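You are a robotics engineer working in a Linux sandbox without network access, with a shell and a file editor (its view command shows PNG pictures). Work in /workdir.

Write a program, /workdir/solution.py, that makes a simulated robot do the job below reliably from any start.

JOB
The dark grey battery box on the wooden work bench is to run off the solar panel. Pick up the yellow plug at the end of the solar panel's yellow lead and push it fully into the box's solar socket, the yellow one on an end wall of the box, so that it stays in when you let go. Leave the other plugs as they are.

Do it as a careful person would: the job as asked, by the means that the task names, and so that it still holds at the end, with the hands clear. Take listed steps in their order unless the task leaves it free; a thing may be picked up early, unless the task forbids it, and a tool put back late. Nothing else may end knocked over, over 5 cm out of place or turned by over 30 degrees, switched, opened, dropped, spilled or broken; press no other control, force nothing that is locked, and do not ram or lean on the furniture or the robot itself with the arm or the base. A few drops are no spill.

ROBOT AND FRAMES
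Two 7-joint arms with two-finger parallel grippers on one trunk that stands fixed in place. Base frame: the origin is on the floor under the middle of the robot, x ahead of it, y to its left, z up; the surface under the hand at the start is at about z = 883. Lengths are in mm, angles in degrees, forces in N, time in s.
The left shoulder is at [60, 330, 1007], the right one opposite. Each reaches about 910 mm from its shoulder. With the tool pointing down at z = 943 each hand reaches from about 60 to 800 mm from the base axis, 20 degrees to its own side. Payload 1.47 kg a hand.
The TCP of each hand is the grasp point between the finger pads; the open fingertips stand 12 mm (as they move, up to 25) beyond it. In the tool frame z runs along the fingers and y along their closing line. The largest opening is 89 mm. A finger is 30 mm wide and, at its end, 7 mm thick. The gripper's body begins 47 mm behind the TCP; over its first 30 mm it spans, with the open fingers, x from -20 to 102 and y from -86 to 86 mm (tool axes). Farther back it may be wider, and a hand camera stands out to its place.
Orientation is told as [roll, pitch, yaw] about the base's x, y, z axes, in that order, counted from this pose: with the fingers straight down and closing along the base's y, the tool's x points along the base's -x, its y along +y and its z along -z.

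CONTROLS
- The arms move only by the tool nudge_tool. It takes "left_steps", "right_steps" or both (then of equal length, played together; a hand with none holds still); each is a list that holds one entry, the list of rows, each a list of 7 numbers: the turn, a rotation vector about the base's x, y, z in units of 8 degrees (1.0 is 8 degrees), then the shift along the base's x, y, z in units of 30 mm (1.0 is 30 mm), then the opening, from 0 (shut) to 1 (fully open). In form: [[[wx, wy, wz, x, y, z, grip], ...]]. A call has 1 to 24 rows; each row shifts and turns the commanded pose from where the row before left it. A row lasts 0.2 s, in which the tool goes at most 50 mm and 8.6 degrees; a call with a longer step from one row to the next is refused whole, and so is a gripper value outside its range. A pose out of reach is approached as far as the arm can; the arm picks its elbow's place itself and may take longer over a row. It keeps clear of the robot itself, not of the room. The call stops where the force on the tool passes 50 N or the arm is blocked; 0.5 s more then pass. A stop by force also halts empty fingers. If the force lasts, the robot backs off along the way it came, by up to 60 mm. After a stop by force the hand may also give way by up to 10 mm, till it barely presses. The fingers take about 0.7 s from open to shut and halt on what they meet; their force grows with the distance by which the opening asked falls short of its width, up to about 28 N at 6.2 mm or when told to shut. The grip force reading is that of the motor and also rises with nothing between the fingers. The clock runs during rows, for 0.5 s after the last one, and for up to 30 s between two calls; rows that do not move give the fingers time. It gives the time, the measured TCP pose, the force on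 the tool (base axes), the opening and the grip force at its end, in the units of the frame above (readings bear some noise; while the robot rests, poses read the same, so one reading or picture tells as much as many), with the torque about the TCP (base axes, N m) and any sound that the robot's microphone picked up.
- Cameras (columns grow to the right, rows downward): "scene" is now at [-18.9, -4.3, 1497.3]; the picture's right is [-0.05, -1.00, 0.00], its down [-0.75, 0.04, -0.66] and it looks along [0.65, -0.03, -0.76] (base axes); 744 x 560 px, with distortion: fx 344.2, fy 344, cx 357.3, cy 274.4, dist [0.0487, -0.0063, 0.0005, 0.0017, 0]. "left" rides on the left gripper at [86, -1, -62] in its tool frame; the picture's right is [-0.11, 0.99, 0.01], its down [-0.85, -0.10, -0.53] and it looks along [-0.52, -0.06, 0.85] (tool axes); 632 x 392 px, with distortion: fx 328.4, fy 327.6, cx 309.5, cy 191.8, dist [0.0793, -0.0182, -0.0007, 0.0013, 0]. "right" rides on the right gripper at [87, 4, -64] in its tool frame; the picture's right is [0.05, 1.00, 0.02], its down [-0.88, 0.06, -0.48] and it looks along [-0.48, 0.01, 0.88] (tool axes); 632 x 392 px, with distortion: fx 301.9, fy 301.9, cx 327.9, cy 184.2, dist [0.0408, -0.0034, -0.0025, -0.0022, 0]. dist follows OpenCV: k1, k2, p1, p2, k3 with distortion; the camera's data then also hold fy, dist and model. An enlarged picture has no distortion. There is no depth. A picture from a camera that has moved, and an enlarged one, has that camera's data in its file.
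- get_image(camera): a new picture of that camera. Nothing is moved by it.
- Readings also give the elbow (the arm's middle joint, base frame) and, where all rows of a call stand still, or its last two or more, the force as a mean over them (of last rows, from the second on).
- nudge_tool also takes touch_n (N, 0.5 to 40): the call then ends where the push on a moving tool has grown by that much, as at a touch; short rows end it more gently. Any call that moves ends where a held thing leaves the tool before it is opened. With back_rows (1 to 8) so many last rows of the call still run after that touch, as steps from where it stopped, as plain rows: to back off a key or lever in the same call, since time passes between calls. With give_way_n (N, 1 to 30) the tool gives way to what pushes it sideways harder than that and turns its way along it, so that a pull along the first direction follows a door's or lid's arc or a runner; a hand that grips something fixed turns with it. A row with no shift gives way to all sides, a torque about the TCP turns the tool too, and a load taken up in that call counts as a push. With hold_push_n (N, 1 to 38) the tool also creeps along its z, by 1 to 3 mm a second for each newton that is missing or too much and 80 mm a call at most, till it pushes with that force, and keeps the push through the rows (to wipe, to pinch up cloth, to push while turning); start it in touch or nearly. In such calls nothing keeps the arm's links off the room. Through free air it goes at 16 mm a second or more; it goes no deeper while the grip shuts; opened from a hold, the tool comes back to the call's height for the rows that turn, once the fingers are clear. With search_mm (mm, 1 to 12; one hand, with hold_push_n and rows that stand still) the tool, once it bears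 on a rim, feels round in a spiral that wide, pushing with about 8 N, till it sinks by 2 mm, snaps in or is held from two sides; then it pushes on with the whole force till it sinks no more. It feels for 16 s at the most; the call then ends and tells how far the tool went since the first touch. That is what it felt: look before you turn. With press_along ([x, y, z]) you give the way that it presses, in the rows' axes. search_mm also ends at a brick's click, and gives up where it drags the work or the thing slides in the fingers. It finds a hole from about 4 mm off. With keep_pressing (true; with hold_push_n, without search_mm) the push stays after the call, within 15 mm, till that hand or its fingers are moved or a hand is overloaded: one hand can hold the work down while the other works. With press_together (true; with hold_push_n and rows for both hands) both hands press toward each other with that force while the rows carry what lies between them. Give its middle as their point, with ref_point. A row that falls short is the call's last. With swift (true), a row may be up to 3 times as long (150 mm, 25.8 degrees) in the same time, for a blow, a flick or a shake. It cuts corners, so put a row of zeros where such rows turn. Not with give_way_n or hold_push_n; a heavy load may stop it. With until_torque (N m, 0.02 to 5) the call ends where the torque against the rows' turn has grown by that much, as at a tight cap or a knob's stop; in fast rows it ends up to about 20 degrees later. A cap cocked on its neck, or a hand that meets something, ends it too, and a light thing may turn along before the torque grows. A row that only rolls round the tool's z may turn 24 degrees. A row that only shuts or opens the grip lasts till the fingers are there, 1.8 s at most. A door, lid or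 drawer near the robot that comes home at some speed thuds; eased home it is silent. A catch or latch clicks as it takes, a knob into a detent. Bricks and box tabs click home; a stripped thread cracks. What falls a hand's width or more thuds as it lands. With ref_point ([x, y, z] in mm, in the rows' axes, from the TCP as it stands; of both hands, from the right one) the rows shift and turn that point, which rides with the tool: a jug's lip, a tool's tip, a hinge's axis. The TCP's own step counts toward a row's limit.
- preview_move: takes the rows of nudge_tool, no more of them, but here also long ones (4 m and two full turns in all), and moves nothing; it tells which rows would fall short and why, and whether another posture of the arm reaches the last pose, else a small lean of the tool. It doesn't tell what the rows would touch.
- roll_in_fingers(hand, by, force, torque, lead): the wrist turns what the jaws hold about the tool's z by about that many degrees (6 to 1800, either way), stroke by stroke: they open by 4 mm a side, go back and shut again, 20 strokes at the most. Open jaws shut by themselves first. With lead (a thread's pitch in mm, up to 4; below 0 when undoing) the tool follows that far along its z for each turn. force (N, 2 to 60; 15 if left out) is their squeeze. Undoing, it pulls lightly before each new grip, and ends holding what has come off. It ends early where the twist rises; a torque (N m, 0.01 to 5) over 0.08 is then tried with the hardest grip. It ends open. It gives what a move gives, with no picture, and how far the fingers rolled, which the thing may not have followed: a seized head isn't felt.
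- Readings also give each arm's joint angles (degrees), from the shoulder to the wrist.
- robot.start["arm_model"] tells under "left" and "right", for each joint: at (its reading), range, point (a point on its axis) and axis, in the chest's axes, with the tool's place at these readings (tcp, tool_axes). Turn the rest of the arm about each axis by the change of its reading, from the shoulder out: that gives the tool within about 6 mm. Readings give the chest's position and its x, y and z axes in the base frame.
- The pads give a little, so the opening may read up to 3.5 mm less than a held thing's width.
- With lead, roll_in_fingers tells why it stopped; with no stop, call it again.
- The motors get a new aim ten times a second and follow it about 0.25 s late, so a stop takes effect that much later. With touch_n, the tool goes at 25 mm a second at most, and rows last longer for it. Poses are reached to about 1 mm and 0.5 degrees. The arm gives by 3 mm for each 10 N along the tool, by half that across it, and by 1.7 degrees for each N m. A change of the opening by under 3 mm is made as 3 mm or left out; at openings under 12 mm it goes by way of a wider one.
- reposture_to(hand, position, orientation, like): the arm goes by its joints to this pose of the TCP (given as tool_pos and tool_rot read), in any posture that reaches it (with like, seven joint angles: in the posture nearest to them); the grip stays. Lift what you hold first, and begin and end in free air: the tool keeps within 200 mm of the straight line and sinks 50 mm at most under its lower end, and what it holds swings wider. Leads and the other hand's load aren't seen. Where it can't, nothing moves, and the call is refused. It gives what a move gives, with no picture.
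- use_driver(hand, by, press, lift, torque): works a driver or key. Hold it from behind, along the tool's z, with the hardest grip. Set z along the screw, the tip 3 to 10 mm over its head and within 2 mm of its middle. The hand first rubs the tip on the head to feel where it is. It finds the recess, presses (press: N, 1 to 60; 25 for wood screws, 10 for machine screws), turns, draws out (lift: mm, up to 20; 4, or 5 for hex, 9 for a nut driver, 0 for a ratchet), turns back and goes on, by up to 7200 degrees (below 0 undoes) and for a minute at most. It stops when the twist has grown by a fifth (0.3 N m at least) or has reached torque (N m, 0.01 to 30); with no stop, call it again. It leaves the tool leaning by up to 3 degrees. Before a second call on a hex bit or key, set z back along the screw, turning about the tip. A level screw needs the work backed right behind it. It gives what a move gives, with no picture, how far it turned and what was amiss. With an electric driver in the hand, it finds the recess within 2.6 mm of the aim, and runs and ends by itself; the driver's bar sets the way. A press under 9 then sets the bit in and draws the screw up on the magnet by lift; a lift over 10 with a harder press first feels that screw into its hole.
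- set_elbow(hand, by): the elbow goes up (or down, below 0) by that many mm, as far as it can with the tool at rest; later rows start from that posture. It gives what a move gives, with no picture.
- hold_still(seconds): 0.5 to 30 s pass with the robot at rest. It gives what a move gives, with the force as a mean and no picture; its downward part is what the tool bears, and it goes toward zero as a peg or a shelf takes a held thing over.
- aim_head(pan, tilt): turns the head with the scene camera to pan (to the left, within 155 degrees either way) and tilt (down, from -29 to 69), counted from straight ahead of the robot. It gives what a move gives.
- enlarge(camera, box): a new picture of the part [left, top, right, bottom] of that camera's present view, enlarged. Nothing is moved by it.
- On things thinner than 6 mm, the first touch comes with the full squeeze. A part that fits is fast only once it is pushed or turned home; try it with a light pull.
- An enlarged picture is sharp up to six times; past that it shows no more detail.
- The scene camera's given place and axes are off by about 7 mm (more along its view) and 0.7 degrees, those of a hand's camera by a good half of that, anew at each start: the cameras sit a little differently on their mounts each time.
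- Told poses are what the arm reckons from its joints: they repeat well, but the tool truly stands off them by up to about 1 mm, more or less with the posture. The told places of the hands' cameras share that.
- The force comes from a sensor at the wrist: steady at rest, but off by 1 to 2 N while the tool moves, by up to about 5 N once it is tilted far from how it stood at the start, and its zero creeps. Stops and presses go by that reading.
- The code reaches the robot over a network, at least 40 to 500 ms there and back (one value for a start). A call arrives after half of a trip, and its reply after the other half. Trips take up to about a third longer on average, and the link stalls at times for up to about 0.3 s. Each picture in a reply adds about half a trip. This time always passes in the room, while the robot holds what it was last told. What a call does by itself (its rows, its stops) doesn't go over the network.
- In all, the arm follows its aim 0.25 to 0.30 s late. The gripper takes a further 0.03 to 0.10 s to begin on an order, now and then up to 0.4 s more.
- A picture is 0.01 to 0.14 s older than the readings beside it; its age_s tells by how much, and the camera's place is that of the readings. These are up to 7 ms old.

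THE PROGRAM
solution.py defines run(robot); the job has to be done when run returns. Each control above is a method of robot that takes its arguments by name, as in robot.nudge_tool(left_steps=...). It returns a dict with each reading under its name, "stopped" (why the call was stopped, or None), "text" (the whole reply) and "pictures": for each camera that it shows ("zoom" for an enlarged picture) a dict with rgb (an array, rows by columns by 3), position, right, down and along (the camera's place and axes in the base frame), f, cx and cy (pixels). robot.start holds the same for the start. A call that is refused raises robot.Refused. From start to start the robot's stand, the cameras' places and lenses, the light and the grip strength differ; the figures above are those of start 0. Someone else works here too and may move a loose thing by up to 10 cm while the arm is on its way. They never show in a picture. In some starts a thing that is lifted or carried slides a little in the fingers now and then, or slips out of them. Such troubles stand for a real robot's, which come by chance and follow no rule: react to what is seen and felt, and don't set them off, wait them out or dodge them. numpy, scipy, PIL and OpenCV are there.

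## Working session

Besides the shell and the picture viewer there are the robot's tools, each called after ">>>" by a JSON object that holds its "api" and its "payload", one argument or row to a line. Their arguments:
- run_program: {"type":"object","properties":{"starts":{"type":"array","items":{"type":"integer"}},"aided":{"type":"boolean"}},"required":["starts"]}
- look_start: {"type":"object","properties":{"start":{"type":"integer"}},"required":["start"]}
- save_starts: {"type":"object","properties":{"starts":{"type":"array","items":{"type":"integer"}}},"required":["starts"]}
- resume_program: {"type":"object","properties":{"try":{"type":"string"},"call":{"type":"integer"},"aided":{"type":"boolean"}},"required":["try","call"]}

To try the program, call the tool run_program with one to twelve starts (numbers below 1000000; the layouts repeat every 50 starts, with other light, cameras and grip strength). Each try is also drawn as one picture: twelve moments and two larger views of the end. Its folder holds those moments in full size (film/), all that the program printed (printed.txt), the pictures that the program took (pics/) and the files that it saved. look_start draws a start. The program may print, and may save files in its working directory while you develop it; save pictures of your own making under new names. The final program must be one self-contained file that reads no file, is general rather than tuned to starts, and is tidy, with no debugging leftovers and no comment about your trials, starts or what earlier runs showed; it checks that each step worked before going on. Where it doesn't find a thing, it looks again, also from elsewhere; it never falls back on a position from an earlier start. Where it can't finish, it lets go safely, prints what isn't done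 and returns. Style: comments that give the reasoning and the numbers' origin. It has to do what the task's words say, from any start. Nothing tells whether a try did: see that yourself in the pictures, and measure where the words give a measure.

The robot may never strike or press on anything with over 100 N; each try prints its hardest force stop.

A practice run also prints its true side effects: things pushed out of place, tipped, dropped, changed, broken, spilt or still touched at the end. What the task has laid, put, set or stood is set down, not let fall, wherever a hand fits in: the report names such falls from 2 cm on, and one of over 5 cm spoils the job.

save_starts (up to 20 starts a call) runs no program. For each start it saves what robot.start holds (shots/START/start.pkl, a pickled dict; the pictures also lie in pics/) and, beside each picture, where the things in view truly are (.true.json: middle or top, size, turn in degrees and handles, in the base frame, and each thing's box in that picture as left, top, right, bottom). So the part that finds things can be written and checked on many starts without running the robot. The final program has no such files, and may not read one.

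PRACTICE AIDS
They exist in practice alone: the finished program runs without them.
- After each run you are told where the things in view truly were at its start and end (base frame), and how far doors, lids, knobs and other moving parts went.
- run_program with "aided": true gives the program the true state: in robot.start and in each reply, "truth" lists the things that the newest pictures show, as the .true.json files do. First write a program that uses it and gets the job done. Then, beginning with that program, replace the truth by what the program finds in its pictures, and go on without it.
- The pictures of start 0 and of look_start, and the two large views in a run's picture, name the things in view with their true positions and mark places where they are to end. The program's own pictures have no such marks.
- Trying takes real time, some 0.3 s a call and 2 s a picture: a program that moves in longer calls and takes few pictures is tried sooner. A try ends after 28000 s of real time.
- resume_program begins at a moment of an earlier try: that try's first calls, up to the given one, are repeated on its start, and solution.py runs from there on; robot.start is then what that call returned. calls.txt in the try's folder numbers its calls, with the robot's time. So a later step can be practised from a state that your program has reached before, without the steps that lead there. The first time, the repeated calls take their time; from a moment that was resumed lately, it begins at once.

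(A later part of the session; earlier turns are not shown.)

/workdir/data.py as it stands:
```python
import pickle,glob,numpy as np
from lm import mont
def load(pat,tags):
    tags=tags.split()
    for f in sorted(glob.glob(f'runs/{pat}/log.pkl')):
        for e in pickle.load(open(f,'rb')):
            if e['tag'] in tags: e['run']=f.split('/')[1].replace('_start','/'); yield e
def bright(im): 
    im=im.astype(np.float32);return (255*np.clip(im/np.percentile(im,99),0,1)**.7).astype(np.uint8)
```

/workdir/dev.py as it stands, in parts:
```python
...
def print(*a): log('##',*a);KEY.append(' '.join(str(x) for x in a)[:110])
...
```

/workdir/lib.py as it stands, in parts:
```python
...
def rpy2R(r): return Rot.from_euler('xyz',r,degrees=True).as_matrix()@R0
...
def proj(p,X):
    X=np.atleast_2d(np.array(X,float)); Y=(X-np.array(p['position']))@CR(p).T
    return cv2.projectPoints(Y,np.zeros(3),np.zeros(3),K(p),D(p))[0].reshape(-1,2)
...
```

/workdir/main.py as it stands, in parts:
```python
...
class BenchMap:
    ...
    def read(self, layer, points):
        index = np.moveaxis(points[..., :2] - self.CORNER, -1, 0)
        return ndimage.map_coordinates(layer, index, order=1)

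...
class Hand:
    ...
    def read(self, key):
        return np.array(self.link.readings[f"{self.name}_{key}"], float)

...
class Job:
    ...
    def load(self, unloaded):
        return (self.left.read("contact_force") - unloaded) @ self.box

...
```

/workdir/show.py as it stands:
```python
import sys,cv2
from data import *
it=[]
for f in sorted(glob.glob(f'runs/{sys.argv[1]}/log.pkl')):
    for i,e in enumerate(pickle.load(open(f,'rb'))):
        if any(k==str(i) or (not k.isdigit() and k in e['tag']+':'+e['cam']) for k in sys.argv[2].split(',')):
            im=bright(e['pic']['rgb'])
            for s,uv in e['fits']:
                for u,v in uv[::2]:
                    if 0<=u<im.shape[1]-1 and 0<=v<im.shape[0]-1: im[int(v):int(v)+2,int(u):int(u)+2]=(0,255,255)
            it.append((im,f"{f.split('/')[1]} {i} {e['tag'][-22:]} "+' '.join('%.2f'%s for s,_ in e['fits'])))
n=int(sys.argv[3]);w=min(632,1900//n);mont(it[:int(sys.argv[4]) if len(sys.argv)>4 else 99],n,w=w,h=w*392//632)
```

>>> {"api": "run_program", "payload": {
  "starts": [1,2,3,5,8,14],
  "aided": true
}}

```text
start 1: the program ran to its end; ended at 155 s after 98 calls; force stops 0; side effects: none; picture: runs/019_start1/film.png
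truly, at the start (base frame, mm): solar panel plug middle [548.0, 98.0, 889.0], turned -161.0 degrees; battery box solar socket middle [797.0, -116.0, 951.0], turned -3.0 degrees; work light plug middle [518.0, -94.0, 889.0], turned 144.0 degrees; modem plug middle [525.0, -218.0, 889.0], turned 22.0 degrees
truly, at the end (base frame, mm): solar panel plug middle [798.0, -97.0, 951.0], turned -153.0 degrees; battery box solar socket middle [797.0, -116.0, 951.0], turned -3.0 degrees; work light lead middle [696.0, -19.0, 886.0]; solar panel lead middle [712.0, 78.0, 897.0]; red charger plug middle [578.0, -120.0, 889.0], turned -150.0 degrees; work light plug middle [518.0, -94.0, 889.0], turned 144.0 degrees; red charger lead middle [760.0, -99.0, 886.0]; battery box middle [751.0, -253.0, 956.0], turned -93.0 degrees; modem plug middle [525.0, -218.0, 889.0], turned 22.0 degrees; battery box switch middle [686.0, -276.0, 987.0], turned to -13.0 degrees (shut -13.0, open 13.0); battery box lid middle [753.0, -250.0, 1041.0], turned to -0.0 degrees (shut 0.0, open 112.0); battery box handle middle [775.0, -250.0, 1054.0], turned to -0.0 degrees (shut 0.0, open 90.0); work light switch middle [922.0, -8.0, 911.0], turned to -13.0 degrees (shut -13.0, open 13.0); work light middle [937.0, -8.0, 973.0], turned -93.0 degrees; solar panel middle [850.0, 257.0, 892.0], turned -93.0 degrees; modem lead middle [520.0, -468.0, 886.0]
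truly, parts that move: battery box switch turns from -13 (shut) to 13 (open) degrees: -13 at the start, -13 to -13 on the way, -13 at the end; battery box lid turns from 0 (shut) to 112 (open) degrees: -0 at the start, -0 to -0 on the way, -0 at the end; battery box handle turns from 0 (shut) to 90 (open) degrees: -0 at the start, -0 to -0 on the way, -0 at the end; work light switch turns from -13 (shut) to 13 (open) degrees: -13 at the start, -13 to -13 on the way, -13 at the end; test lamp switch turns from -13 (shut) to 13 (open) degrees: -13 at the start, -13 to -13 on the way, -13 at the end
Laying the plug where it can be picked up.
gap -0.1
gap -0.0
Done: the yellow plug is home in the solar socket.

start 2: the program ran to its end; ended at 176 s after 109 calls; force stops 0; side effects: none; picture: runs/019_start2/film.png
truly, at the start (base frame, mm): solar panel plug middle [577.0, -12.0, 885.0], turned -137.0 degrees; battery box solar socket middle [754.0, -243.0, 947.0], turned -5.0 degrees; modem plug middle [459.0, -347.0, 885.0], turned 35.0 degrees; work light plug middle [514.0, -134.0, 885.0], turned -169.0 degrees; red charger plug middle [568.0, -247.0, 885.0], turned -129.0 degrees; solar panel lead middle [600.0, 57.0, 882.0]; battery box lid middle [705.0, -375.0, 1037.0], turned to -0.0 degrees (shut 0.0, open 112.0); fan plug middle [561.0, -438.0, 885.0], turned -152.0 degrees; battery box handle middle [728.0, -376.0, 1050.0], turned to -0.0 degrees (shut 0.0, open 90.0)
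truly, at the end (base frame, mm): solar panel plug middle [756.0, -223.0, 947.0], turned -15.0 degrees; battery box solar socket middle [754.0, -243.0, 947.0], turned -5.0 degrees; work light plug middle [514.0, -134.0, 885.0], turned -169.0 degrees; work light lead middle [659.0, -100.0, 882.0]; solar panel lead middle [671.0, -50.0, 891.0]; red charger plug middle [568.0, -247.0, 885.0], turned -129.0 degrees; red charger lead middle [728.0, -224.0, 882.0]; battery box middle [703.0, -378.0, 952.0], turned -95.0 degrees; modem plug middle [459.0, -347.0, 885.0], turned 35.0 degrees; battery box switch middle [637.0, -398.0, 982.0], turned to -13.0 degrees (shut -13.0, open 13.0); battery box lid middle [705.0, -375.0, 1037.0], turned to -0.0 degrees (shut 0.0, open 112.0); battery box handle middle [728.0, -376.0, 1050.0], turned to -0.0 degrees (shut 0.0, open 90.0); work light switch middle [883.0, -138.0, 907.0], turned to -13.0 degrees (shut -13.0, open 13.0); work light middle [898.0, -140.0, 969.0], turned -95.0 degrees; fan plug middle [561.0, -438.0, 885.0], turned -152.0 degrees; solar panel middle [820.0, 128.0, 888.0], turned -95.0 degrees
truly, parts that move: battery box lid turns from 0 (shut) to 112 (open) degrees: -0 at the start, -0 to -0 on the way, -0 at the end; battery box handle turns from 0 (shut) to 90 (open) degrees: -0 at the start, -0 to -0 on the way, -0 at the end; work light switch turns from -13 (shut) to 13 (open) degrees: -13 at the start, -13 to -13 on the way, -13 at the end; test lamp switch turns from -13 (shut) to 13 (open) degrees: -13 at the start, -13 to -13 on the way, -13 at the end; battery box latch turns from 0 (shut) to 80 (open) degrees: -0 at the start, -0 to -0 on the way, -0 at the end; battery box switch turns from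 -13 (shut) to 13 (open) degrees: -13 at the start, -13 to -13 on the way, -13 at the end
Laying the plug where it can be picked up.
gap 0.2
gap 0.4
Done: the yellow plug is home in the solar socket.

start 3: the program ran to its end; ended at 756 s after 432 calls; force stops 0; side effects: none; picture: runs/019_start3/film.png
truly, at the start (base frame, mm): solar panel plug middle [559.0, -63.0, 890.0], turned -87.0 degrees; battery box solar socket middle [730.0, -239.0, 952.0], turned -6.0 degrees; solar panel lead middle [572.0, 20.0, 887.0]; modem plug middle [424.0, -310.0, 890.0], turned -5.0 degrees; work light plug middle [456.0, -148.0, 890.0], turned 141.0 degrees; water glass middle [634.0, 280.0, 934.0], turned -68.0 degrees; battery box switch middle [610.0, -392.0, 987.0], turned to -13.0 degrees (shut -13.0, open 13.0); battery box lid middle [678.0, -371.0, 1042.0], turned to -0.0 degrees (shut 0.0, open 112.0); red charger plug middle [584.0, -230.0, 890.0], turned -141.0 degrees; battery box handle middle [700.0, -372.0, 1055.0], turned to -0.0 degrees (shut 0.0, open 90.0)
truly, at the end (base frame, mm): solar panel plug middle [579.0, 34.0, 890.0], turned -51.0 degrees; battery box solar socket middle [730.0, -239.0, 952.0], turned -6.0 degrees; modem plug middle [424.0, -310.0, 890.0], turned -5.0 degrees; battery box switch middle [610.0, -392.0, 987.0], turned to -13.0 degrees (shut -13.0, open 13.0); water glass middle [634.0, 280.0, 934.0], turned -68.0 degrees; fan plug middle [503.0, -432.0, 890.0], turned 165.0 degrees; work light plug middle [453.0, -151.0, 890.0], turned 141.0 degrees; battery box lid middle [679.0, -371.0, 1042.0], turned to -0.0 degrees (shut 0.0, open 112.0); battery box handle middle [701.0, -372.0,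 1055.0], turned to -0.0 degrees (shut 0.0, open 90.0); red charger plug middle [584.0, -230.0, 890.0], turned -141.0 degrees; fan lead middle [587.0, -449.0, 887.0]; battery box latch middle [663.0, -513.0, 1005.0], turned to -0.0 degrees (shut 0.0, open 80.0); modem lead middle [463.0, -584.0, 887.0]; battery box middle [676.0, -374.0, 957.0], turned -96.0 degrees; solar panel lead middle [578.0, 4.0, 887.0]
truly, parts that move: battery box switch turns from -13 (shut) to 13 (open) degrees: -13 at the start, -13 to -13 on the way, -13 at the end; battery box lid turns from 0 (shut) to 112 (open) degrees: -0 at the start, -0 to -0 on the way, -0 at the end; battery box handle turns from 0 (shut) to 90 (open) degrees: -0 at the start, -0 to -0 on the way, -0 at the end; battery box latch turns from 0 (shut) to 80 (open) degrees: -0 at the start, -0 to -0 on the way, -0 at the end; work light switch turns from -13 (shut) to 13 (open) degrees: -13 at the start, -13 to -13 on the way, -13 at the end; test lamp switch turns from -13 (shut) to 13 (open) degrees: -13 at the start, -13 to -13 on the way, -13 at the end
Laying the plug where it can be picked up.
Setback: the fingers did not get a proper hold.
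Laying the plug where it can be picked up.
Setback: the socket does not show clearly beside the plug.
Setback: the socket does not show clearly beside the plug.
Setback: the socket does not show clearly beside the plug.
Setback: the socket does not show clearly beside the plug.
Setback: the socket does not show clearly beside the plug.
Setback: the socket does not show clearly beside the plug.
Setback: the socket does not show clearly beside the plug.
Setback: the socket does not show clearly beside the plug.
Setback: the socket does not show clearly beside the plug.
Not done: the yellow plug is not home in the solar socket.

start 5: the program ran to its end; ended at 143 s after 94 calls; force stops 0; side effects: none; picture: runs/019_start5/film.png
truly, at the start (base frame, mm): solar panel plug middle [499.0, 32.0, 880.0], turned -52.0 degrees; battery box solar socket middle [715.0, -187.0, 943.0], turned -2.0 degrees; work light plug middle [442.0, -177.0, 880.0], turned 158.0 degrees; modem plug middle [451.0, -272.0, 880.0], turned -2.0 degrees; red charger plug middle [539.0, -163.0, 880.0], turned -153.0 degrees; battery box switch middle [608.0, -349.0, 978.0], turned to -13.0 degrees (shut -13.0, open 13.0); battery box lid middle [675.0, -322.0, 1032.0], turned to -0.0 degrees (shut 0.0, open 112.0); fan plug middle [487.0, -402.0, 880.0], turned 151.0 degrees; solar panel lead middle [515.0, 80.0, 877.0]; battery box handle middle [697.0, -321.0, 1045.0], turned to -0.0 degrees (shut 0.0, open 90.0); test lamp head middle [758.0, 187.0, 1341.0], turned to -0.0 degrees (shut 0.0, open 75.0); work light lead middle [609.0, -83.0, 877.0]; battery box middle [673.0, -325.0, 948.0], turned -92.0 degrees; water glass middle [555.0, 332.0, 925.0],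 turned -73.0 degrees
truly, at the end (base frame, mm): solar panel plug middle [716.0, -173.0, 943.0], turned -177.0 degrees; battery box solar socket middle [715.0, -193.0, 943.0], turned -1.0 degrees; work light lead middle [609.0, -83.0, 877.0]; red charger plug middle [539.0, -163.0, 880.0], turned -153.0 degrees; solar panel lead middle [623.0, 6.0, 888.0]; work light plug middle [442.0, -177.0, 880.0], turned 158.0 degrees; red charger lead middle [700.0, -141.0, 878.0]; modem plug middle [451.0, -272.0, 880.0], turned -2.0 degrees; battery box middle [673.0, -331.0, 948.0], turned -91.0 degrees; battery box switch middle [609.0, -355.0, 978.0], turned to -13.0 degrees (shut -13.0, open 13.0); battery box lid middle [675.0, -328.0, 1032.0], turned to -0.0 degrees (shut 0.0, open 112.0); battery box handle middle [698.0, -327.0, 1045.0], turned to -0.0 degrees (shut 0.0, open 90.0); work light switch middle [838.0, -75.0, 903.0], turned to -13.0 degrees (shut -13.0, open 13.0); work light middle [853.0, -75.0, 964.0], turned -92.0 degrees; fan plug middle [487.0, -402.0, 880.0], turned 151.0 degrees; solar panel middle [759.0, 187.0, 884.0], turned -92.0 degrees
truly, parts that move: battery box switch turns from -13 (shut) to 13 (open) degrees: -13 at the start, -13 to -13 on the way, -13 at the end; battery box lid turns from 0 (shut) to 112 (open) degrees: -0 at the start, -0 to -0 on the way, -0 at the end; battery box handle turns from 0 (shut) to 90 (open) degrees: -0 at the start, -0 to -0 on the way, -0 at the end; test lamp head turns from 0 (shut) to 75 (open) degrees: -0 at the start, -0 to -0 on the way, -0 at the end; work light switch turns from -13 (shut) to 13 (open) degrees: -13 at the start, -13 to -13 on the way, -13 at the end; test lamp switch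 turns from -13 (shut) to 13 (open) degrees: -13 at the start, -13 to -13 on the way, -13 at the end
gap 1.0
gap -0.1
gap -0.0
Done: the yellow plug is home in the solar socket.

start 8: the program ran to its end; ended at 100 s after 73 calls; force stops 0; side effects: none; picture: runs/019_start8/film.png
truly, at the start (base frame, mm): solar panel plug middle [518.0, 47.0, 887.0], turned -30.0 degrees; battery box solar socket middle [749.0, -122.0, 949.0], turned 2.0 degrees; solar panel lead middle [557.0, 87.0, 884.0]; work light plug middle [452.0, -64.0, 887.0], turned 132.0 degrees; water glass middle [580.0, 379.0, 931.0], turned -93.0 degrees; work light lead middle [638.0, -16.0, 884.0]; red charger plug middle [564.0, -127.0, 887.0], turned -162.0 degrees; test lamp head middle [767.0, 254.0, 1348.0], turned to -0.0 degrees (shut 0.0, open 75.0)
truly, at the end (base frame, mm): solar panel plug middle [749.0, -101.0, 949.0], turned -137.0 degrees; battery box solar socket middle [749.0, -122.0, 949.0], turned 2.0 degrees; work light lead middle [638.0, -16.0, 884.0]; solar panel lead middle [653.0, 51.0, 894.0]; work light plug middle [452.0, -64.0, 887.0], turned 132.0 degrees; red charger plug middle [564.0, -127.0, 887.0], turned -162.0 degrees; red charger lead middle [731.0, -93.0, 884.0]; modem plug middle [510.0, -246.0, 887.0], turned 2.0 degrees; battery box middle [716.0, -262.0, 954.0], turned -88.0 degrees; battery box switch middle [653.0, -290.0, 984.0], turned to -13.0 degrees (shut -13.0, open 13.0); battery box lid middle [717.0, -259.0, 1039.0], turned to -0.0 degrees (shut 0.0, open 112.0); battery box handle middle [739.0, -257.0, 1052.0], turned to -0.0 degrees (shut 0.0, open 90.0); work light switch middle [864.0, -2.0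, 909.0], turned to -13.0 degrees (shut -13.0, open 13.0); work light middle [879.0, -2.0, 971.0], turned -88.0 degrees; fan plug middle [523.0, -369.0, 887.0], turned -173.0 degrees; solar panel middle [768.0, 254.0, 890.0], turned -88.0 degrees
truly, parts that move: test lamp head turns from 0 (shut) to 75 (open) degrees: -0 at the start, -0 to -0 on the way, -0 at the end; battery box switch turns from -13 (shut) to 13 (open) degrees: -13 at the start, -13 to -13 on the way, -13 at the end; battery box lid turns from 0 (shut) to 112 (open) degrees: -0 at the start, -0 to -0 on the way, -0 at the end; battery box handle turns from 0 (shut) to 90 (open) degrees: -0 at the start, -0 to -0 on the way, -0 at the end; work light switch turns from -13 (shut) to 13 (open) degrees: -13 at the start, -13 to -13 on the way, -13 at the end; test lamp switch turns from -13 (shut) to 13 (open) degrees: -13 at the start, -13 to -13 on the way, -13 at the end
gap 0.5
gap 0.6
Done: the yellow plug is home in the solar socket.

start 14: the program ran to its end; ended at 171 s after 88 calls; force stops 0; side effects: none; picture: runs/019_start14/film.png
truly, at the start (base frame, mm): solar panel plug middle [562.0, 53.0, 881.0], turned -96.0 degrees; battery box solar socket middle [769.0, -46.0, 942.0], turned 6.0 degrees; modem plug middle [461.0, -150.0, 880.0], turned 12.0 degrees; solar panel lead middle [580.0, 176.0, 877.0]; work light plug middle [509.0, -50.0, 880.0], turned -174.0 degrees; battery box switch middle [683.0, -220.0, 977.0], turned to -13.0 degrees (shut -13.0, open 13.0); work light lead middle [645.0, 64.0, 877.0]; water glass middle [530.0, 450.0, 924.0], turned -46.0 degrees; fan plug middle [559.0, -285.0, 880.0], turned -144.0 degrees;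 battery box lid middle [746.0, -185.0, 1032.0], turned to -0.0 degrees (shut 0.0, open 112.0)
truly, at the end (base frame, mm): solar panel plug middle [767.0, -26.0, 942.0], turned -154.0 degrees; battery box solar socket middle [769.0, -46.0, 942.0], turned 6.0 degrees; work light lead middle [645.0, 64.0, 877.0]; solar panel lead middle [665.0, 135.0, 887.0]; work light plug middle [509.0, -50.0, 880.0], turned -174.0 degrees; red charger plug middle [641.0, -64.0, 880.0], turned -140.0 degrees; red charger lead middle [763.0, -5.0, 877.0]; modem plug middle [461.0, -150.0, 880.0], turned 12.0 degrees; battery box middle [744.0, -189.0, 947.0], turned -84.0 degrees; battery box switch middle [683.0, -221.0, 977.0], turned to -13.0 degrees (shut -13.0, open 13.0); battery box lid middle [746.0, -185.0, 1032.0], turned to -0.0 degrees (shut 0.0, open 112.0); battery box handle middle [768.0, -182.0, 1045.0], turned to -0.0 degrees (shut 0.0, open 90.0); work light switch middle [875.0, 81.0, 902.0], turned to -13.0 degrees (shut -13.0, open 13.0); work light middle [890.0, 83.0, 964.0], turned -84.0 degrees; fan plug middle [559.0, -285.0, 880.0], turned -144.0 degrees; solar panel middle [763.0, 331.0, 883.0], turned -84.0 degrees
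truly, parts that move: battery box switch turns from -13 (shut) to 13 (open) degrees: -13 at the start, -13 to -13 on the way, -13 at the end; battery box lid turns from 0 (shut) to 112 (open) degrees: -0 at the start, -0 to -0 on the way, -0 at the end; test lamp switch turns from -13 (shut) to 13 (open) degrees: -13 at the start, -13 to -13 on the way, -13 at the end; work light switch turns from -13 (shut) to 13 (open) degrees: -13 at the start, -13 to -13 on the way, -13 at the end; battery box handle turns from 0 (shut) to 90 (open) degrees: -0 at the start, -0 to -0 on the way, -0 at the end
Laying the plug where it can be picked up.
gap -0.1
gap -0.0
Done: the yellow plug is home in the solar socket.
```

```bash
cd /workdir && python show.py '019_start3' 'take_aim' 4 4; cp pics/a.png pics/b.png; python show.py '019_start[258]' 'gap_left' 4; python - <<'E'
from PIL import Image
a,b=Image.open('pics/a.png'),Image.open('pics/b.png');m=Image.new('RGB',(a.width,a.height+b.height));m.paste(b);m.paste(a,(0,b.height));m.save('pics/a.png')
E
cat > sm.py <<'E'
import sys,glob,re
for f in sorted(glob.glob(f'runs/{sys.argv[1]}/full.txt')):
    L=open(f).read().split('\n');o=[]
    for i,l in enumerate(L):
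        if 'fit ' in l[:10]: o.append(l.split()[1])
        elif 'held quality' in l and 'held quality' in L[i-1]: o.append('q'+l.split()[-1])
        elif '== sight_held' in l: o.append(re.sub(r", 'centre.*",'',l.split('plug')[1]).replace(' ',''))
        elif '== tip_offset' in l and 'enter/feel' in L[i-1]: o.append('IN'+l.split('offset')[1].replace(' ',''))
        elif '== load' in l and '== tip_offset' in L[i+1] and 'pull' not in L[i-1]: o.append('%.1f:%.0f'%(-eval(L[i+1].split('offset')[1])[1],eval(l.split('load')[1])[0][1]))
        elif l.endswith('snap'): o.append('SNAP')
        elif '== gap_left' in l or '== resists' in l: o.append('GAP'+l.split()[-1].strip(')'))
        elif l.startswith('##'): o.append('<'+l[3:40]+'>')
    print(f.split('/')[1],*o)
E
python sm.py '019*' | cut -c1-900
```

```text
019_start1 1.77 1.95 1.08 <Laying the plug where it can be picke> 1.19 1.04 0.85 1.00 1.70 1.01 q1.39 ([-29.1,-0.8,24.2],5.7 IN[0.3,-0.6,0.2] 1.67 1.02 q1.32 ([-29.9,-1.0,24.0],3.7 IN[0.1,-2.7,0.0] 2.7:1 2.7:3 2.7:5 3.0:7 3.1:8 3.9:10 4.2:12 4.7:13 5.2:15 5.4:16 5.7:17 SNAP 9.6:14 0.94 GAP-0.1 1.05 GAP-0.0 <Done: the yellow plug is home in the >
019_start14 1.90 1.68 1.23 <Laying the plug where it can be picke> 1.08 1.06 0.86 1.20 1.50 1.10 q1.40 ([-31.7,0.6,23.5],6.3 IN[0.6,-2.1,-0.0] 2.1:-0 2.2:3 2.1:4 2.3:6 2.7:8 2.7:9 3.1:11 3.7:13 4.0:14 4.4:17 4.4:17 4.9:20 5.2:21 SNAP 7.8:18 1.04 GAP-0.1 1.12 GAP-0.0 <Done: the yellow plug is home in the >
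019_start2 1.82 1.96 1.15 <Laying the plug where it can be picke> 1.22 1.10 0.90 0.74 1.79 0.98 q1.15 ([-30.0,0.1,25.2],7.4 IN[-0.3,-1.2,0.3] 1.73 1.00 q1.08 ([-28.1,0.2,25.5],8.8 IN[0.4,-0.9,0.2] 1.63 1.02 q1.13 ([-28.9,-0.2,25.2],9.4 IN[-0.5,-3.2,0.1] 3.2:-1 3.2:3 3.2:4 3.3:7 3.7:10 4.2:11 4.7:13 4.8:12 5.2:16 5.6:18 5.8:17 SNAP 9.3:16 0.98 GAP0.2 0.99 GAP0.4 <Done: the yellow plug is home in the >
019_start3 1.24 1.88 1.03 <Laying the plug where it can be picke> 1.24 <Setback: the fingers did not get a pr> <Laying the plug where it can be picke> 0.97 0.79 0.96 0.48 0.95 <Setback: the socket does not show cle> 0.96 0.84 0.93 0.49 0.94 <Setback: the socket does not show cle> 0.97 0.81 0.96 0.43 0.94 <Setback: the socket does not show cle> 0.91 0.85 0.97 0.28 0.95 <Setback: the socket does not show cle> 0.93 0.83 0.94 0.47 0.95 <Setback: the socket does not show cle> 0.92 0.81 0.95 0.46 0.94 <Setback: the socket does not show cle> 0.93 0.87 0.94 0.41 0.94 <Setback: the socket does not show cle> 0.92 0.83 0.95 0.75 0.92 <Setback: the socket does not show cle> 0.92 0.82 0.94 0.51 0.95 <Setback: the socket does not show cle> <Not done: the yellow plug is not home>
019_start5 1.73 1.82 1.12 0.96 0.88 1.19 1.50 1.07 q1.34 ([-30.3,0.1,25.4],4.8 IN[-0.1,-2.4,-0.2] 2.4:-0 2.3:3 2.3:5 2.4:7 2.6:8 3.6:9 3.8:12 4.2:12 4.2:14 4.6:17 6.9:15 SNAP 7.6:17 1.13 GAP1.0 8.1:0 8.0:3 8.1:5 8.0:7 8.0:10 8.1:12 8.6:14 8.7:15 9.0:17 11.2:15 12.9:16 13.7:18 14.9:19 1.10 GAP-0.1 1.18 GAP-0.0 <Done: the yellow plug is home in the >
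019_start8 1.93 1.77 1.29 1.02 0.78 1.24 1.34 1.10 q1.15 ([-29.8,-0.0,24.6],6.8 IN[0.3,-2.3,0.2] 2.3:-0 2.3:3 2.2:4 2.4:7 2.7:8 3.3:8 3.7:11 3.9:12 4.6:14 4.9:15 5.0:17 SNAP 8.4:14 1.06 GAP0.5 1.16 GAP0.6 <Done: the yellow plug is home in the >
```

View /workdir/pics/a.png

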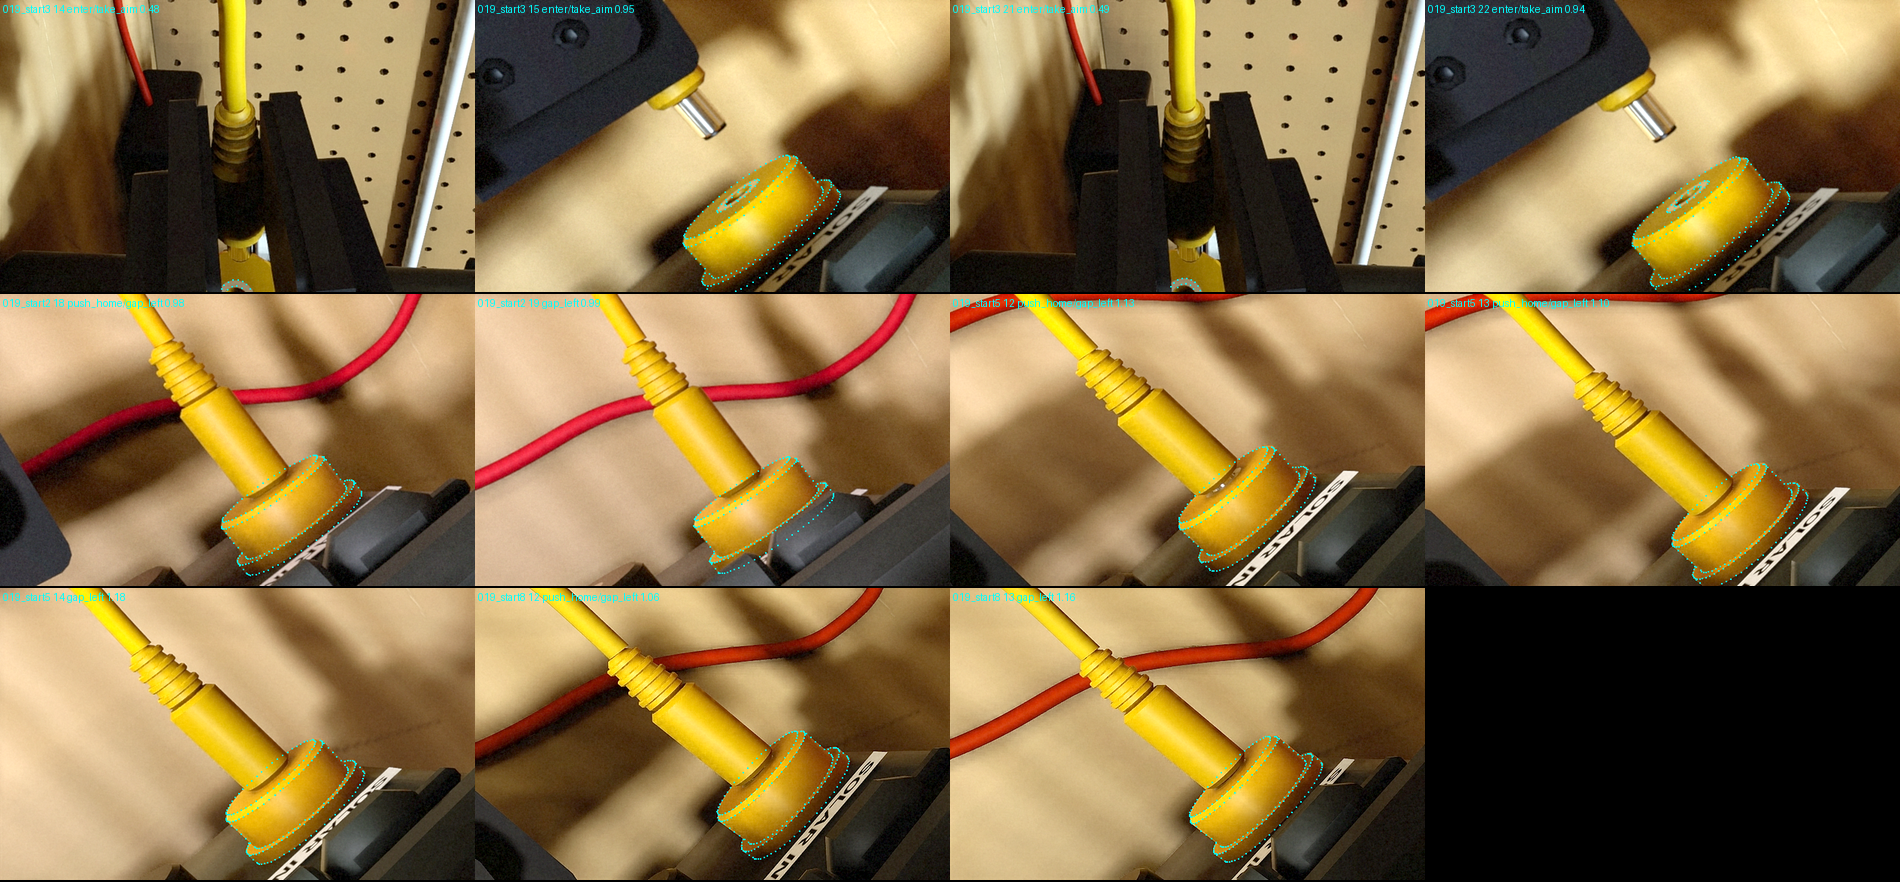

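```bash
cd /workdir && python - <<'E'
from lib import *
for s in range(30):
    st=pickle.load(open(f'shots/{s}/start.pkl','rb'));p=st['pictures']['left'];P=np.array(st['left_tool_pos']);R=rpy2R(st['left_tool_rot'])
    print(s,np.round((p['position']-P)@R),np.round(proj(p,P+np.array([[-30,0,24],[-42,0,24],[-42,32,49]])@R.T)[:,1]),end='; ')
E
echo; for f in runs/018_start0 runs/018_start4 runs/019_start{1,2,5,8,14}; do echo $f; grep -A3 -E "== sight_held|enter/feel" $f/full.txt | grep -E "sight_held|enter/feel|tip_off" | cut -c1-130; grep -B3 -m1 "ease_off" $f/full.txt | grep -E "==" | cut -c1-60;  grep -B2 -m1 "let_go/grip" $f/full.txt | cut -c1-120; done
```

```text
0 [ 87.  -1. -63.] [321. 340. 288.]; 1 [ 95.   4. -66.] [367. 386. 337.]; 2 [ 93.   1. -64.] [319. 336. 292.]; 3 [ 89.  -6. -69.] [352. 371. 319.]; 4 [ 96.   1. -69.] [321. 336. 293.]; 5 [ 87.   4. -63.] [314. 331. 283.]; 6 [ 83.   2. -63.] [343. 363. 318.]; 7 [ 88.  -4. -64.] [336. 354. 311.]; 8 [ 94.   4. -66.] [349. 365. 316.]; 9 [ 94.  -4. -67.] [301. 318. 277.]; 10 [ 89.  -5. -65.] [355. 375. 319.]; 11 [ 93.   6. -69.] [341. 359. 308.]; 12 [ 96.  -6. -68.] [305. 321. 280.]; 13 [ 91.  -6. -64.] [288. 303. 268.]; 14 [ 86.   0. -67.] [353. 372. 326.]; 15 [ 93.  -5. -63.] [342. 359. 310.]; 16 [ 89.  -5. -61.] [342. 360. 317.]; 17 [ 87.  -5. -67.] [314. 331. 288.]; 18 [ 87.   3. -67.] [301. 318. 279.]; 19 [ 92.  -4. -65.] [358. 378. 332.]; 20 [ 95.   1. -66.] [342. 359. 315.]; 21 [ 92.  -5. -67.] [298. 313. 282.]; 22 [ 93.  -3. -68.] [365. 384. 340.]; 23 [ 92.   6. -67.] [327. 344. 294.]; 24 [ 90.   2. -65.] [363. 382. 334.]; 25 [ 95.  -4. -66.] [354. 371. 331.]; 26 [ 91.  -4. -68.] [300. 317. 280.]; 27 [ 90.  -0. -69.] [344. 362. 314.]; 28 [ 89.  -1. -64.] [332. 348. 309.]; 29 [ 95.  -4. -67.] [337. 353.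 311.]; 
runs/018_start0
  == sight_held_plug ([-30.7, 0.5, 24.5], 6.6, 'centre rel sock', [1.5, 34.4, 1.8])
45 enter/feel l 69.2 [737.8, -61.5, 953.5] [80.1, -1.4, -93.2] F [2.3, -0.1, -2.3] o 10.7 28.4 q [45, 42, -13, 84, -119, 34, -127]
  == tip_offset [0.4, -3.3, 0.0]
  == tip_offset [0.4, -3.3, 0.0]
  == load ([1.4, 10.1, 0.9], 'right', [0.9, -0.7, 32.0])
  == tip_offset [0.5, -9.6, 0.0]
  == load ([1.4, 10.1, 0.9], 'right', [0.9, -0.7, 32.0])
57 push_home/push/ease_off l 78.4 [738.2, -67.7, 953.4] [80.3, -1.5, -93.6] F [1.5, 0.5, 1.2] o 10.7 28.0 q [45, 43, -13
  == load ([1.5, 0.9, 1.7], 'right', [0.7, -0.7, 32.2])
58 push_home/let_go/grip l 79.4 [737.9, -67.5, 952.5] [79.9, -1.5, -93.6] F [-0.1, -0.3, 0.0] o 20.7 0.0 q [45, 43, -13,
runs/018_start4
  == sight_held_plug ([-28.6, 0.1, 24.2], 5.4, 'centre rel sock', [0.2, 36.5, 0.9])
212 enter/feel l 413.3 [740.3, -67.7, 954.7] [80.1, -0.7, -91.1] F [-1.6, 0.7, -1.7] o 10.6 27.7 q [35, 43, 1, 82, -120, 42, -135]
  == tip_offset [-0.1, -2.4, 0.2]
  == tip_offset [-0.1, -2.4, 0.2]
  == load ([1.8, 13.1, 0.0], 'right', [3.7, -2.4, 32.3])
  == tip_offset [0.1, -8.9, 0.0]
  == load ([1.8, 13.1, 0.0], 'right', [3.7, -2.4, 32.3])
227 push_home/push/ease_off l 431.0 [740.9, -74.0, 954.8] [80.0, -0.6, -91.5] F [-1.0, 0.0, -5.1] o 10.6 27.9 q [36, 43,
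  == load ([0.3, 0.7, -1.8], 'right', [3.6, -2.2, 32.6])
228 push_home/let_go/grip l 432.5 [741.2, -74.9, 956.3] [80.1, -0.6, -91.6] F [-0.8, -1.1, -3.0] o 20.5 0.2 q [36, 43, 1
runs/019_start1
  == sight_held_plug ([-29.1, -0.8, 24.2], 5.7, 'centre rel sock', [-0.3, 34.4, 0.5])
63 enter/feel l 110.2 [778.7, -79.4, 955.0] [80.1, -0.8, -98.4] F [-1.6, 0.2, -1.6] o 10.8 27.3 q [32, 49, 0, 70, -126, 30, -133] 
  == tip_offset [0.3, -0.6, 0.2]
  == sight_held_plug ([-29.9, -1.0, 24.0], 3.7, 'centre rel sock', [0.4, 34.0, -0.8])
71 enter/feel l 119.7 [777.8, -82.1, 955.4] [79.8, -0.7, -96.3] F [-2.3, 1.4, -1.8] o 10.8 27.3 q [33, 50, 0, 70, -122, 32, -137] 
  == tip_offset [0.1, -2.7, 0.0]
  == tip_offset [0.1, -2.7, 0.0]
  == load ([3.9, 14.1, -0.5], 'right', [2.1, -1.3, 32.3])
  == tip_offset [0.2, -9.6, -0.2]
  == load ([3.9, 14.1, -0.5], 'right', [2.1, -1.3, 32.3])
87 push_home/push/ease_off l 134.6 [777.7, -88.6, 955.2] [79.7, -0.7, -97.0] F [-3.2, -0.4, -3.7] o 10.8 28.1 q [34, 50,
  == load ([-1.4, -0.6, -1.1], 'right', [2.7, -0.9, 32.1])
88 push_home/let_go/grip l 135.7 [779.0, -88.5, 956.2] [79.8, -0.7, -96.5] F [-1.4, 0.6, -2.5] o 20.4 0.2 q [34, 51, 0, 
runs/019_start2
  == sight_held_plug ([-30.0, 0.1, 25.2], 7.4, 'centre rel sock', [5.0, 33.5, 0.1])
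61 enter/feel l 114.3 [737.4, -205.2, 949.8] [80.1, -1.1, -102.0] F [1.4, 0.4, -1.1] o 10.4 27.8 q [49, 61, -14, 53, -102, 26, -14
  == tip_offset [-0.3, -1.2, 0.3]
  == sight_held_plug ([-28.1, 0.2, 25.5], 8.8, 'centre rel sock', [0.7, 34.8, 0.1])
69 enter/feel l 123.8 [737.7, -205.0, 949.6] [80.4, -1.6, -103.8] F [4.7, 0.1, -1.4] o 10.8 27.2 q [49, 61, -16, 53, -105, 24, -14
  == tip_offset [0.4, -0.9, 0.2]
  == sight_held_plug ([-28.9, -0.2, 25.2], 9.4, 'centre rel sock', [-0.3, 33.9, -0.2])
81 enter/feel l 137.8 [737.2, -206.6, 949.7] [80.3, -1.7, -103.9] F [5.1, -0.3, -1.9] o 10.8 27.7 q [49, 61, -16, 53, -104, 24, -1
  == tip_offset [-0.5, -3.2, 0.1]
  == tip_offset [-0.5, -3.2, 0.1]
  == load ([3.2, 15.8, 0.2], 'right', [-0.1, 0.6, 32.9])
  == tip_offset [-0.3, -9.3, 0.3]
  == load ([3.2, 15.8, 0.2], 'right', [-0.1, 0.6, 32.9])
97 push_home/push/ease_off l 153.6 [737.0, -212.8, 949.9] [80.2, -1.9, -104.2] F [2.5, 1.3, -1.1] o 10.8 27.9 q [49, 62,
  == load ([0.4, 0.5, 0.4], 'right', [0.5, 0.8, 32.9])
98 push_home/let_go/grip l 154.8 [737.1, -212.6, 949.4] [80.2, -1.9, -104.2] F [2.3, 0.9, -1.3] o 20.9 0.1 q [48, 63, -1
runs/019_start5
  == sight_held_plug ([-30.3, 0.1, 25.4], 4.8, 'centre rel sock', [2.4, 36.9, -1.3])
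48 enter/feel l 83.1 [695.4, -153.0, 946.3] [80.0, -0.9, -96.0] F [-0.3, -1.9, -2.1] o 10.8 28.0 q [45, 46, -2, 78, -115, 41, -136
  == tip_offset [-0.1, -2.4, -0.2]
  == tip_offset [-0.1, -2.4, -0.2]
  == load ([1.9, 17.2, -0.7], 'right', [-2.1, -0.9, 32.3])
  == tip_offset [0.3, -7.6, -0.3]
  == load ([1.9, 17.2, -0.7], 'right', [-2.1, -0.9, 32.3])
63 push_home/push/ease_off l 98.3 [695.1, -158.5, 946.2] [80.2, -1.1, -95.8] F [0.1, -0.2, 0.5] o 10.8 28.4 q [46, 47, -
  == load ([0.9, 1.6, 1.3], 'right', [-2.1, -0.6, 32.4])
64 push_home/let_go/grip l 99.5 [694.3, -159.7, 945.4] [79.8, -1.1, -95.8] F [-0.7, -1.9, -0.5] o 20.9 0.0 q [46, 47, -2
runs/019_start8
  == sight_held_plug ([-29.8, -0.0, 24.6], 6.8, 'centre rel sock', [-0.6, 34.9, -0.2])
46 enter/feel l 69.1 [728.7, -87.6, 952.3] [80.0, -1.4, -94.1] F [1.0, 0.5, 0.6] o 10.8 27.8 q [40, 43, -3, 82, -120, 38, -132] st
  == tip_offset [0.3, -2.3, 0.2]
  == tip_offset [0.3, -2.3, 0.2]
  == load ([3.1, 14.5, -0.0], 'right', [0.5, -1.8, 32.3])
  == tip_offset [0.3, -8.4, 0.3]
  == load ([3.1, 14.5, -0.0], 'right', [0.5, -1.8, 32.3])
  == load ([-0.8, 3.0, -0.5], 'right', [0.7, -1.3, 32.3])
63 push_home/push/ease_off l 83.3 [728.8, -93.8, 952.4] [80.0, -1.2, -94.5] F [0.6, -0.6, -1.6] o 10.8 28.0 q [40, 43, -
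64 push_home/let_go/grip l 84.4 [729.3, -92.7, 953.3] [80.0, -1.2, -94.5] F [-0.2, 0.2, 0.0] o 20.3 0.0 q [40, 43, -3, 8
runs/019_start14
  == sight_held_plug ([-31.7, 0.6, 23.5], 6.3, 'centre rel sock', [1.6, 32.7, 2.4])
59 enter/feel l 124.7 [745.4, -11.6, 946.0] [80.1, -0.8, -90.0] F [-1.5, -1.5, 1.7] o 10.7 28.5 q [39, 39, -8, 89, -124, 38, -126]
  == tip_offset [0.6, -2.1, -0.0]
  == tip_offset [0.6, -2.1, -0.0]
  == load ([3.5, 18.1, -1.0], 'right', [0.8, -1.6, 32.0])
  == tip_offset [0.5, -7.8, 0.1]
  == load ([3.5, 18.1, -1.0], 'right', [0.8, -1.6, 32.0])
  == load ([0.7, -0.2, -3.7], 'right', [0.3, -1.3, 32.3])
78 push_home/push/ease_off l 148.0 [746.1, -18.6, 946.5] [79.6, -0.7, -90.4] F [-4.0, -3.8, -3.4] o 10.7 28.0 q [39, 39,
79 push_home/let_go/grip l 149.8 [745.9, -18.4, 946.4] [79.7, -0.7, -90.5] F [-3.5, -1.7, 1.0] o 20.4 0.0 q [39, 39, -8,
```

```bash
cd /workdir && python show.py '019_start[12]' 'take_aim' 3 9
```

```text
(no output)
```

View /workdir/pics/a.png

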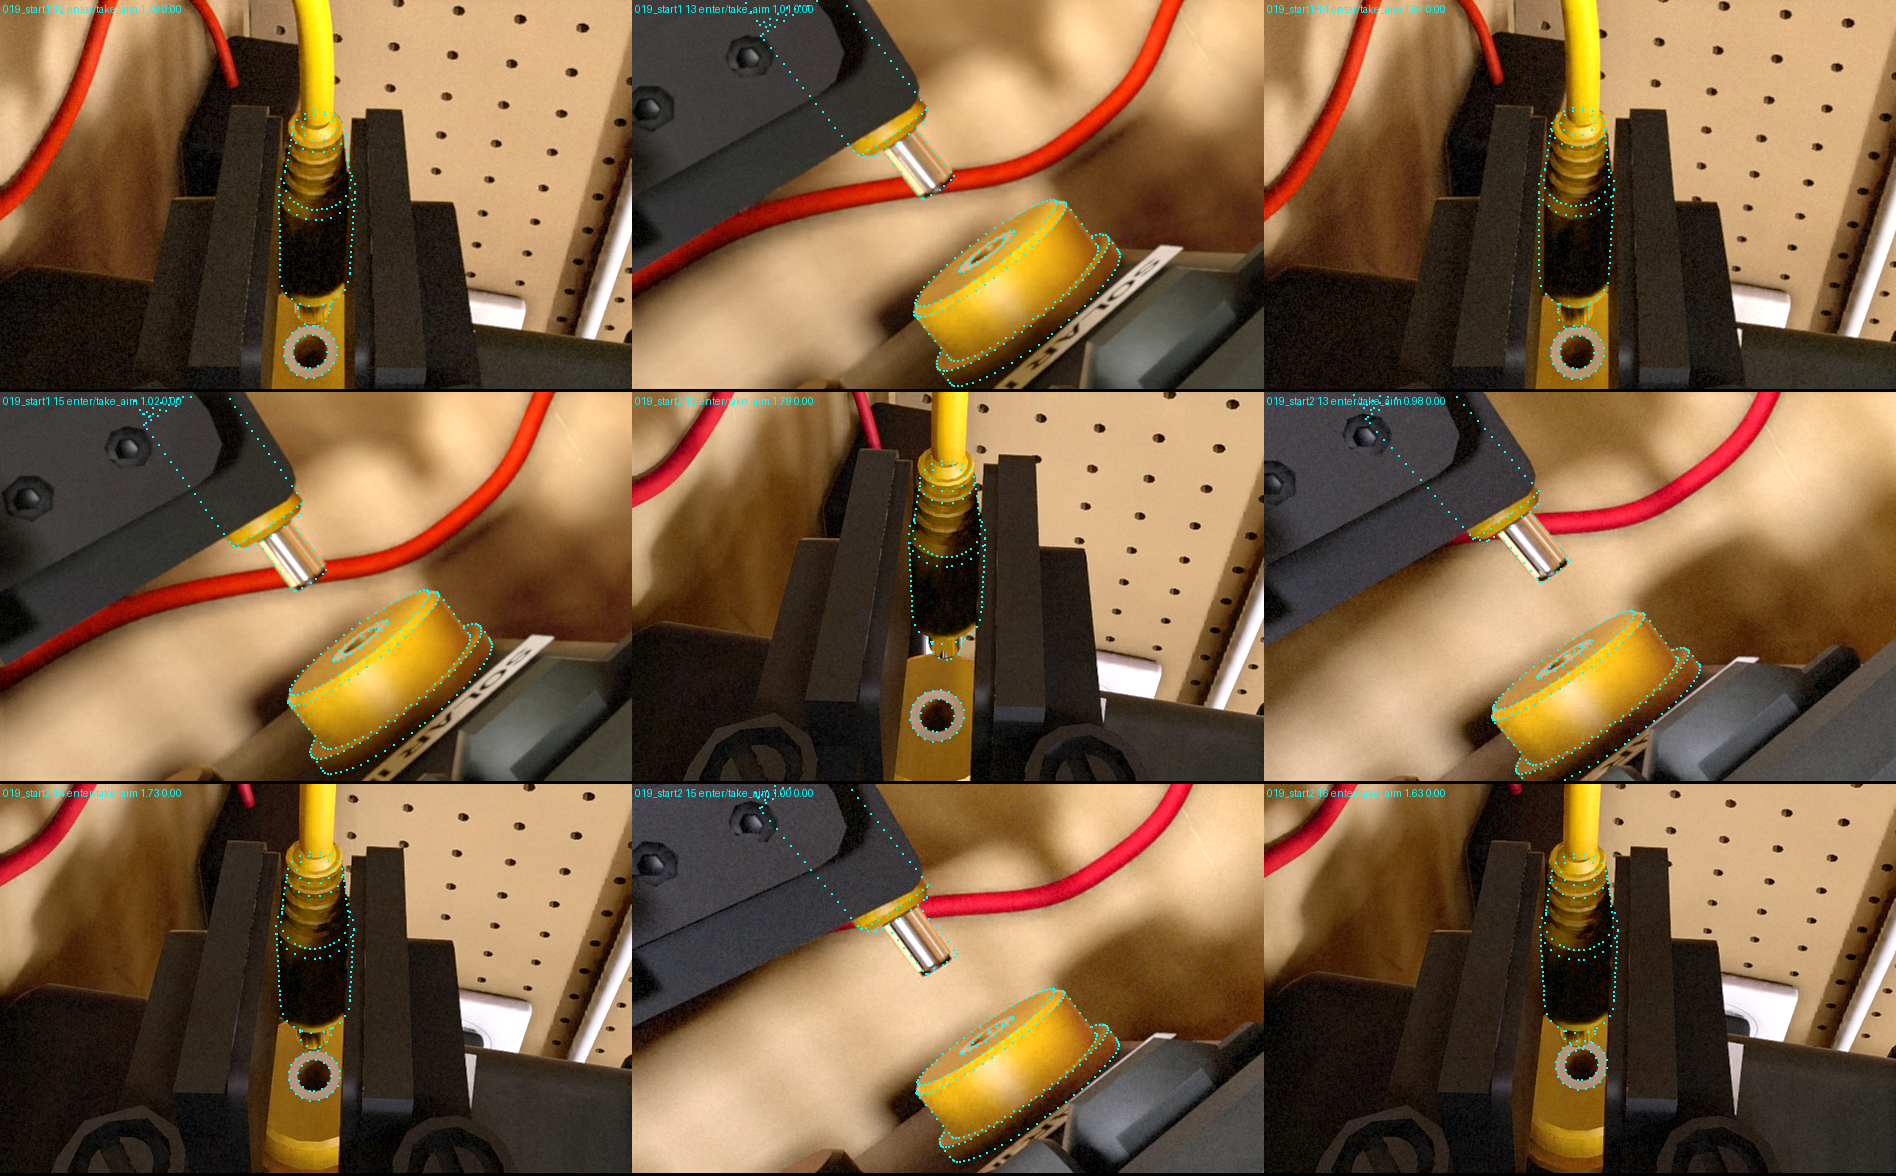

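```bash
cd /workdir && python - <<'E'
import glob,re
for f in sorted(glob.glob('runs/01[89]*/full.txt')):
    L=open(f).read().split('\n');o=[]
    ts=[l for l in L if '== take_socket' in l]
    r=[(L[i+1],l) for i,l in enumerate(L) if 'hold_box/sight_socket' in l and 'fit' in L[i+1]][0]
    import numpy as np
    S=np.array(eval(re.search(r' sock (\[.*?\])',r[1])[1]));R=np.array(eval(re.search(r'(\[.*?\])',r[0])[1]))
    print(f[5:16],'first',ts[0].split("'err',")[1],'right',np.round(R-S,1),'ring',ts[1].split("'err',")[1] if len(ts)>1 else '')
E
grep -E "close_on|sight_plug \(|find_plug \(|free_spot" runs/019_start3/full.txt | head -20 | cut -c1-150
```

```text
018_start0/ first  [1.3, 0.4, 1.3]) right [-1.9  0.2  0.9] ring  [-0.1, -1.2, -0.5])
018_start4/ first  [1.8, 1.3, -1.2]) right [-1.1  0.7  1.4] ring  [0.9, -0.4, -1.2])
019_start1/ first  [0.9, -0.8, 0.4]) right [-0.3 -0.3  3.6] ring  [0.3, -1.0, -0.7])
019_start14 first  [-0.5, -0.7, 3.2]) right [-0.1  1.2  1.7] ring  [-0.6, -1.3, 1.0])
019_start2/ first  [0.6, 0.7, -1.3]) right [  6.9  -2.2 -27.4] ring  [7.4, -2.2, -1.3])
019_start3/ first  [3.5, 0.1, -0.3]) right [-0.3 -0.1  3.3] ring 
019_start5/ first  [2.8, 2.1, -0.8]) right [-0.3 -1.  -3. ] ring  [1.0, -2.4, -0.4])
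019_start8/ first  [1.8, 0.7, -0.2]) right [-0.1  1.1 -0.4] ring  [1.6, -0.9, -0.5])
  == find_plug ([565.5, -61.0, 889.2], 0.0)
  == free_spot ([566.0, -16.0, 889.2], 10.6)
  == sight_plug ([558.6, -62.5, 889.2], 3.3)
21 pick_up/shift_plug/close_on/settle/move l 39.1 [566.1, -61.5, 918.2] [0.5, -0.2, -176.6] F [-0.3, -0.1, 0.3] o 18.8 0.1 q [33, 36, 6, 74, -3, 69, 4
22 pick_up/shift_plug/close_on/settle l 40.7 [564.8, -61.6, 916.6] [0.5, -0.2, -176.6] F [-0.2, -0.1, 0.0] o 18.8 0.1 q [33, 36, 6, 75, -3, 68, 42]  
23 pick_up/shift_plug/close_on/settle l 41.5 [565.8, -62.5, 917.9] [0.5, -0.2, -176.6] F [-0.2, -0.1, 0.3] o 18.8 0.1 q [33, 36, 6, 74, -3, 69, 42]  
24 pick_up/shift_plug/close_on/feel l 44.0 [566.1, -62.2, 913.0] [0.5, -0.2, -176.6] F [0.0, 0.2, 1.2] o 18.8 0.1 q [33, 36, 6, 74, -3, 68, 42] stoppe
  == find_plug ([565.5, -61.0, 889.2], 0.0)
  == free_spot ([555.5, -16.1, 889.2], 46.1)
36 pick_up/shift_plug/close_on/settle/move l 63.6 [500.4, -52.1, 917.7] [0.0, 0.1, 144.2] F [0.0, -0.2, 0.6] o 18.8 0.0 q [29, 24, 14, 93, -6, 62, 9] 
37 pick_up/shift_plug/close_on/settle l 64.5 [500.1, -52.9, 917.6] [0.0, 0.1, 144.1] F [-0.1, -0.4, 0.3] o 18.8 0.0 q [29, 24, 14, 93, -6, 62, 9]  
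38 pick_up/shift_plug/close_on/feel l 67.7 [500.5, -52.9, 909.1] [0.0, 0.0, 144.2] F [-0.1, 0.1, 0.6] o 18.8 0.0 q [29, 25, 14, 93, -6, 61, 9] stopped
39 pick_up/shift_plug/close_on/grip l 68.7 [500.5, -52.9, 909.0] [0.0, 0.0, 144.2] F [0.2, -0.2, 0.1] o 4.0 27.9 q [29, 25, 14, 93, -6, 61, 9]  
  == find_plug ([547.0, 0.5, 889.2], 37.5)
  == sight_plug ([545.2, -2.2, 889.2], 40.8)
  == sight_plug ([544.5, -2.2, 889.2], 40.8)
57 pick_up/grasp_plug/close_on/settle/move l 98.0 [538.6, -8.5, 917.9] [0.0, -5.0, 40.8] F [-0.1, -0.1, 0.2] o 18.8 0.0 q [33, 23, 4, 94, -7, 61, -98]
58 pick_up/grasp_plug/close_on/settle l 98.8 [538.6, -7.7, 919.1] [0.0, -5.0, 40.8] F [0.0, -0.3, 0.3] o 18.8 0.1 q [33, 23, 4, 94, -7, 61, -98]  
59 pick_up/grasp_plug/close_on/feel l 101.8 [537.6, -7.9, 910.2] [0.0, -5.0, 40.8] F [-0.1, 0.0, 0.7] o 18.8 0.1 q [33, 24, 4, 94, -7, 60, -98] stoppe
60 pick_up/grasp_plug/close_on/grip l 102.8 [537.6, -7.9, 910.1] [0.0, -5.0, 40.8] F [-0.1, -0.5, 0.3] o 10.8 27.6 q [33, 24, 4, 94, -7, 60, -98]  
```

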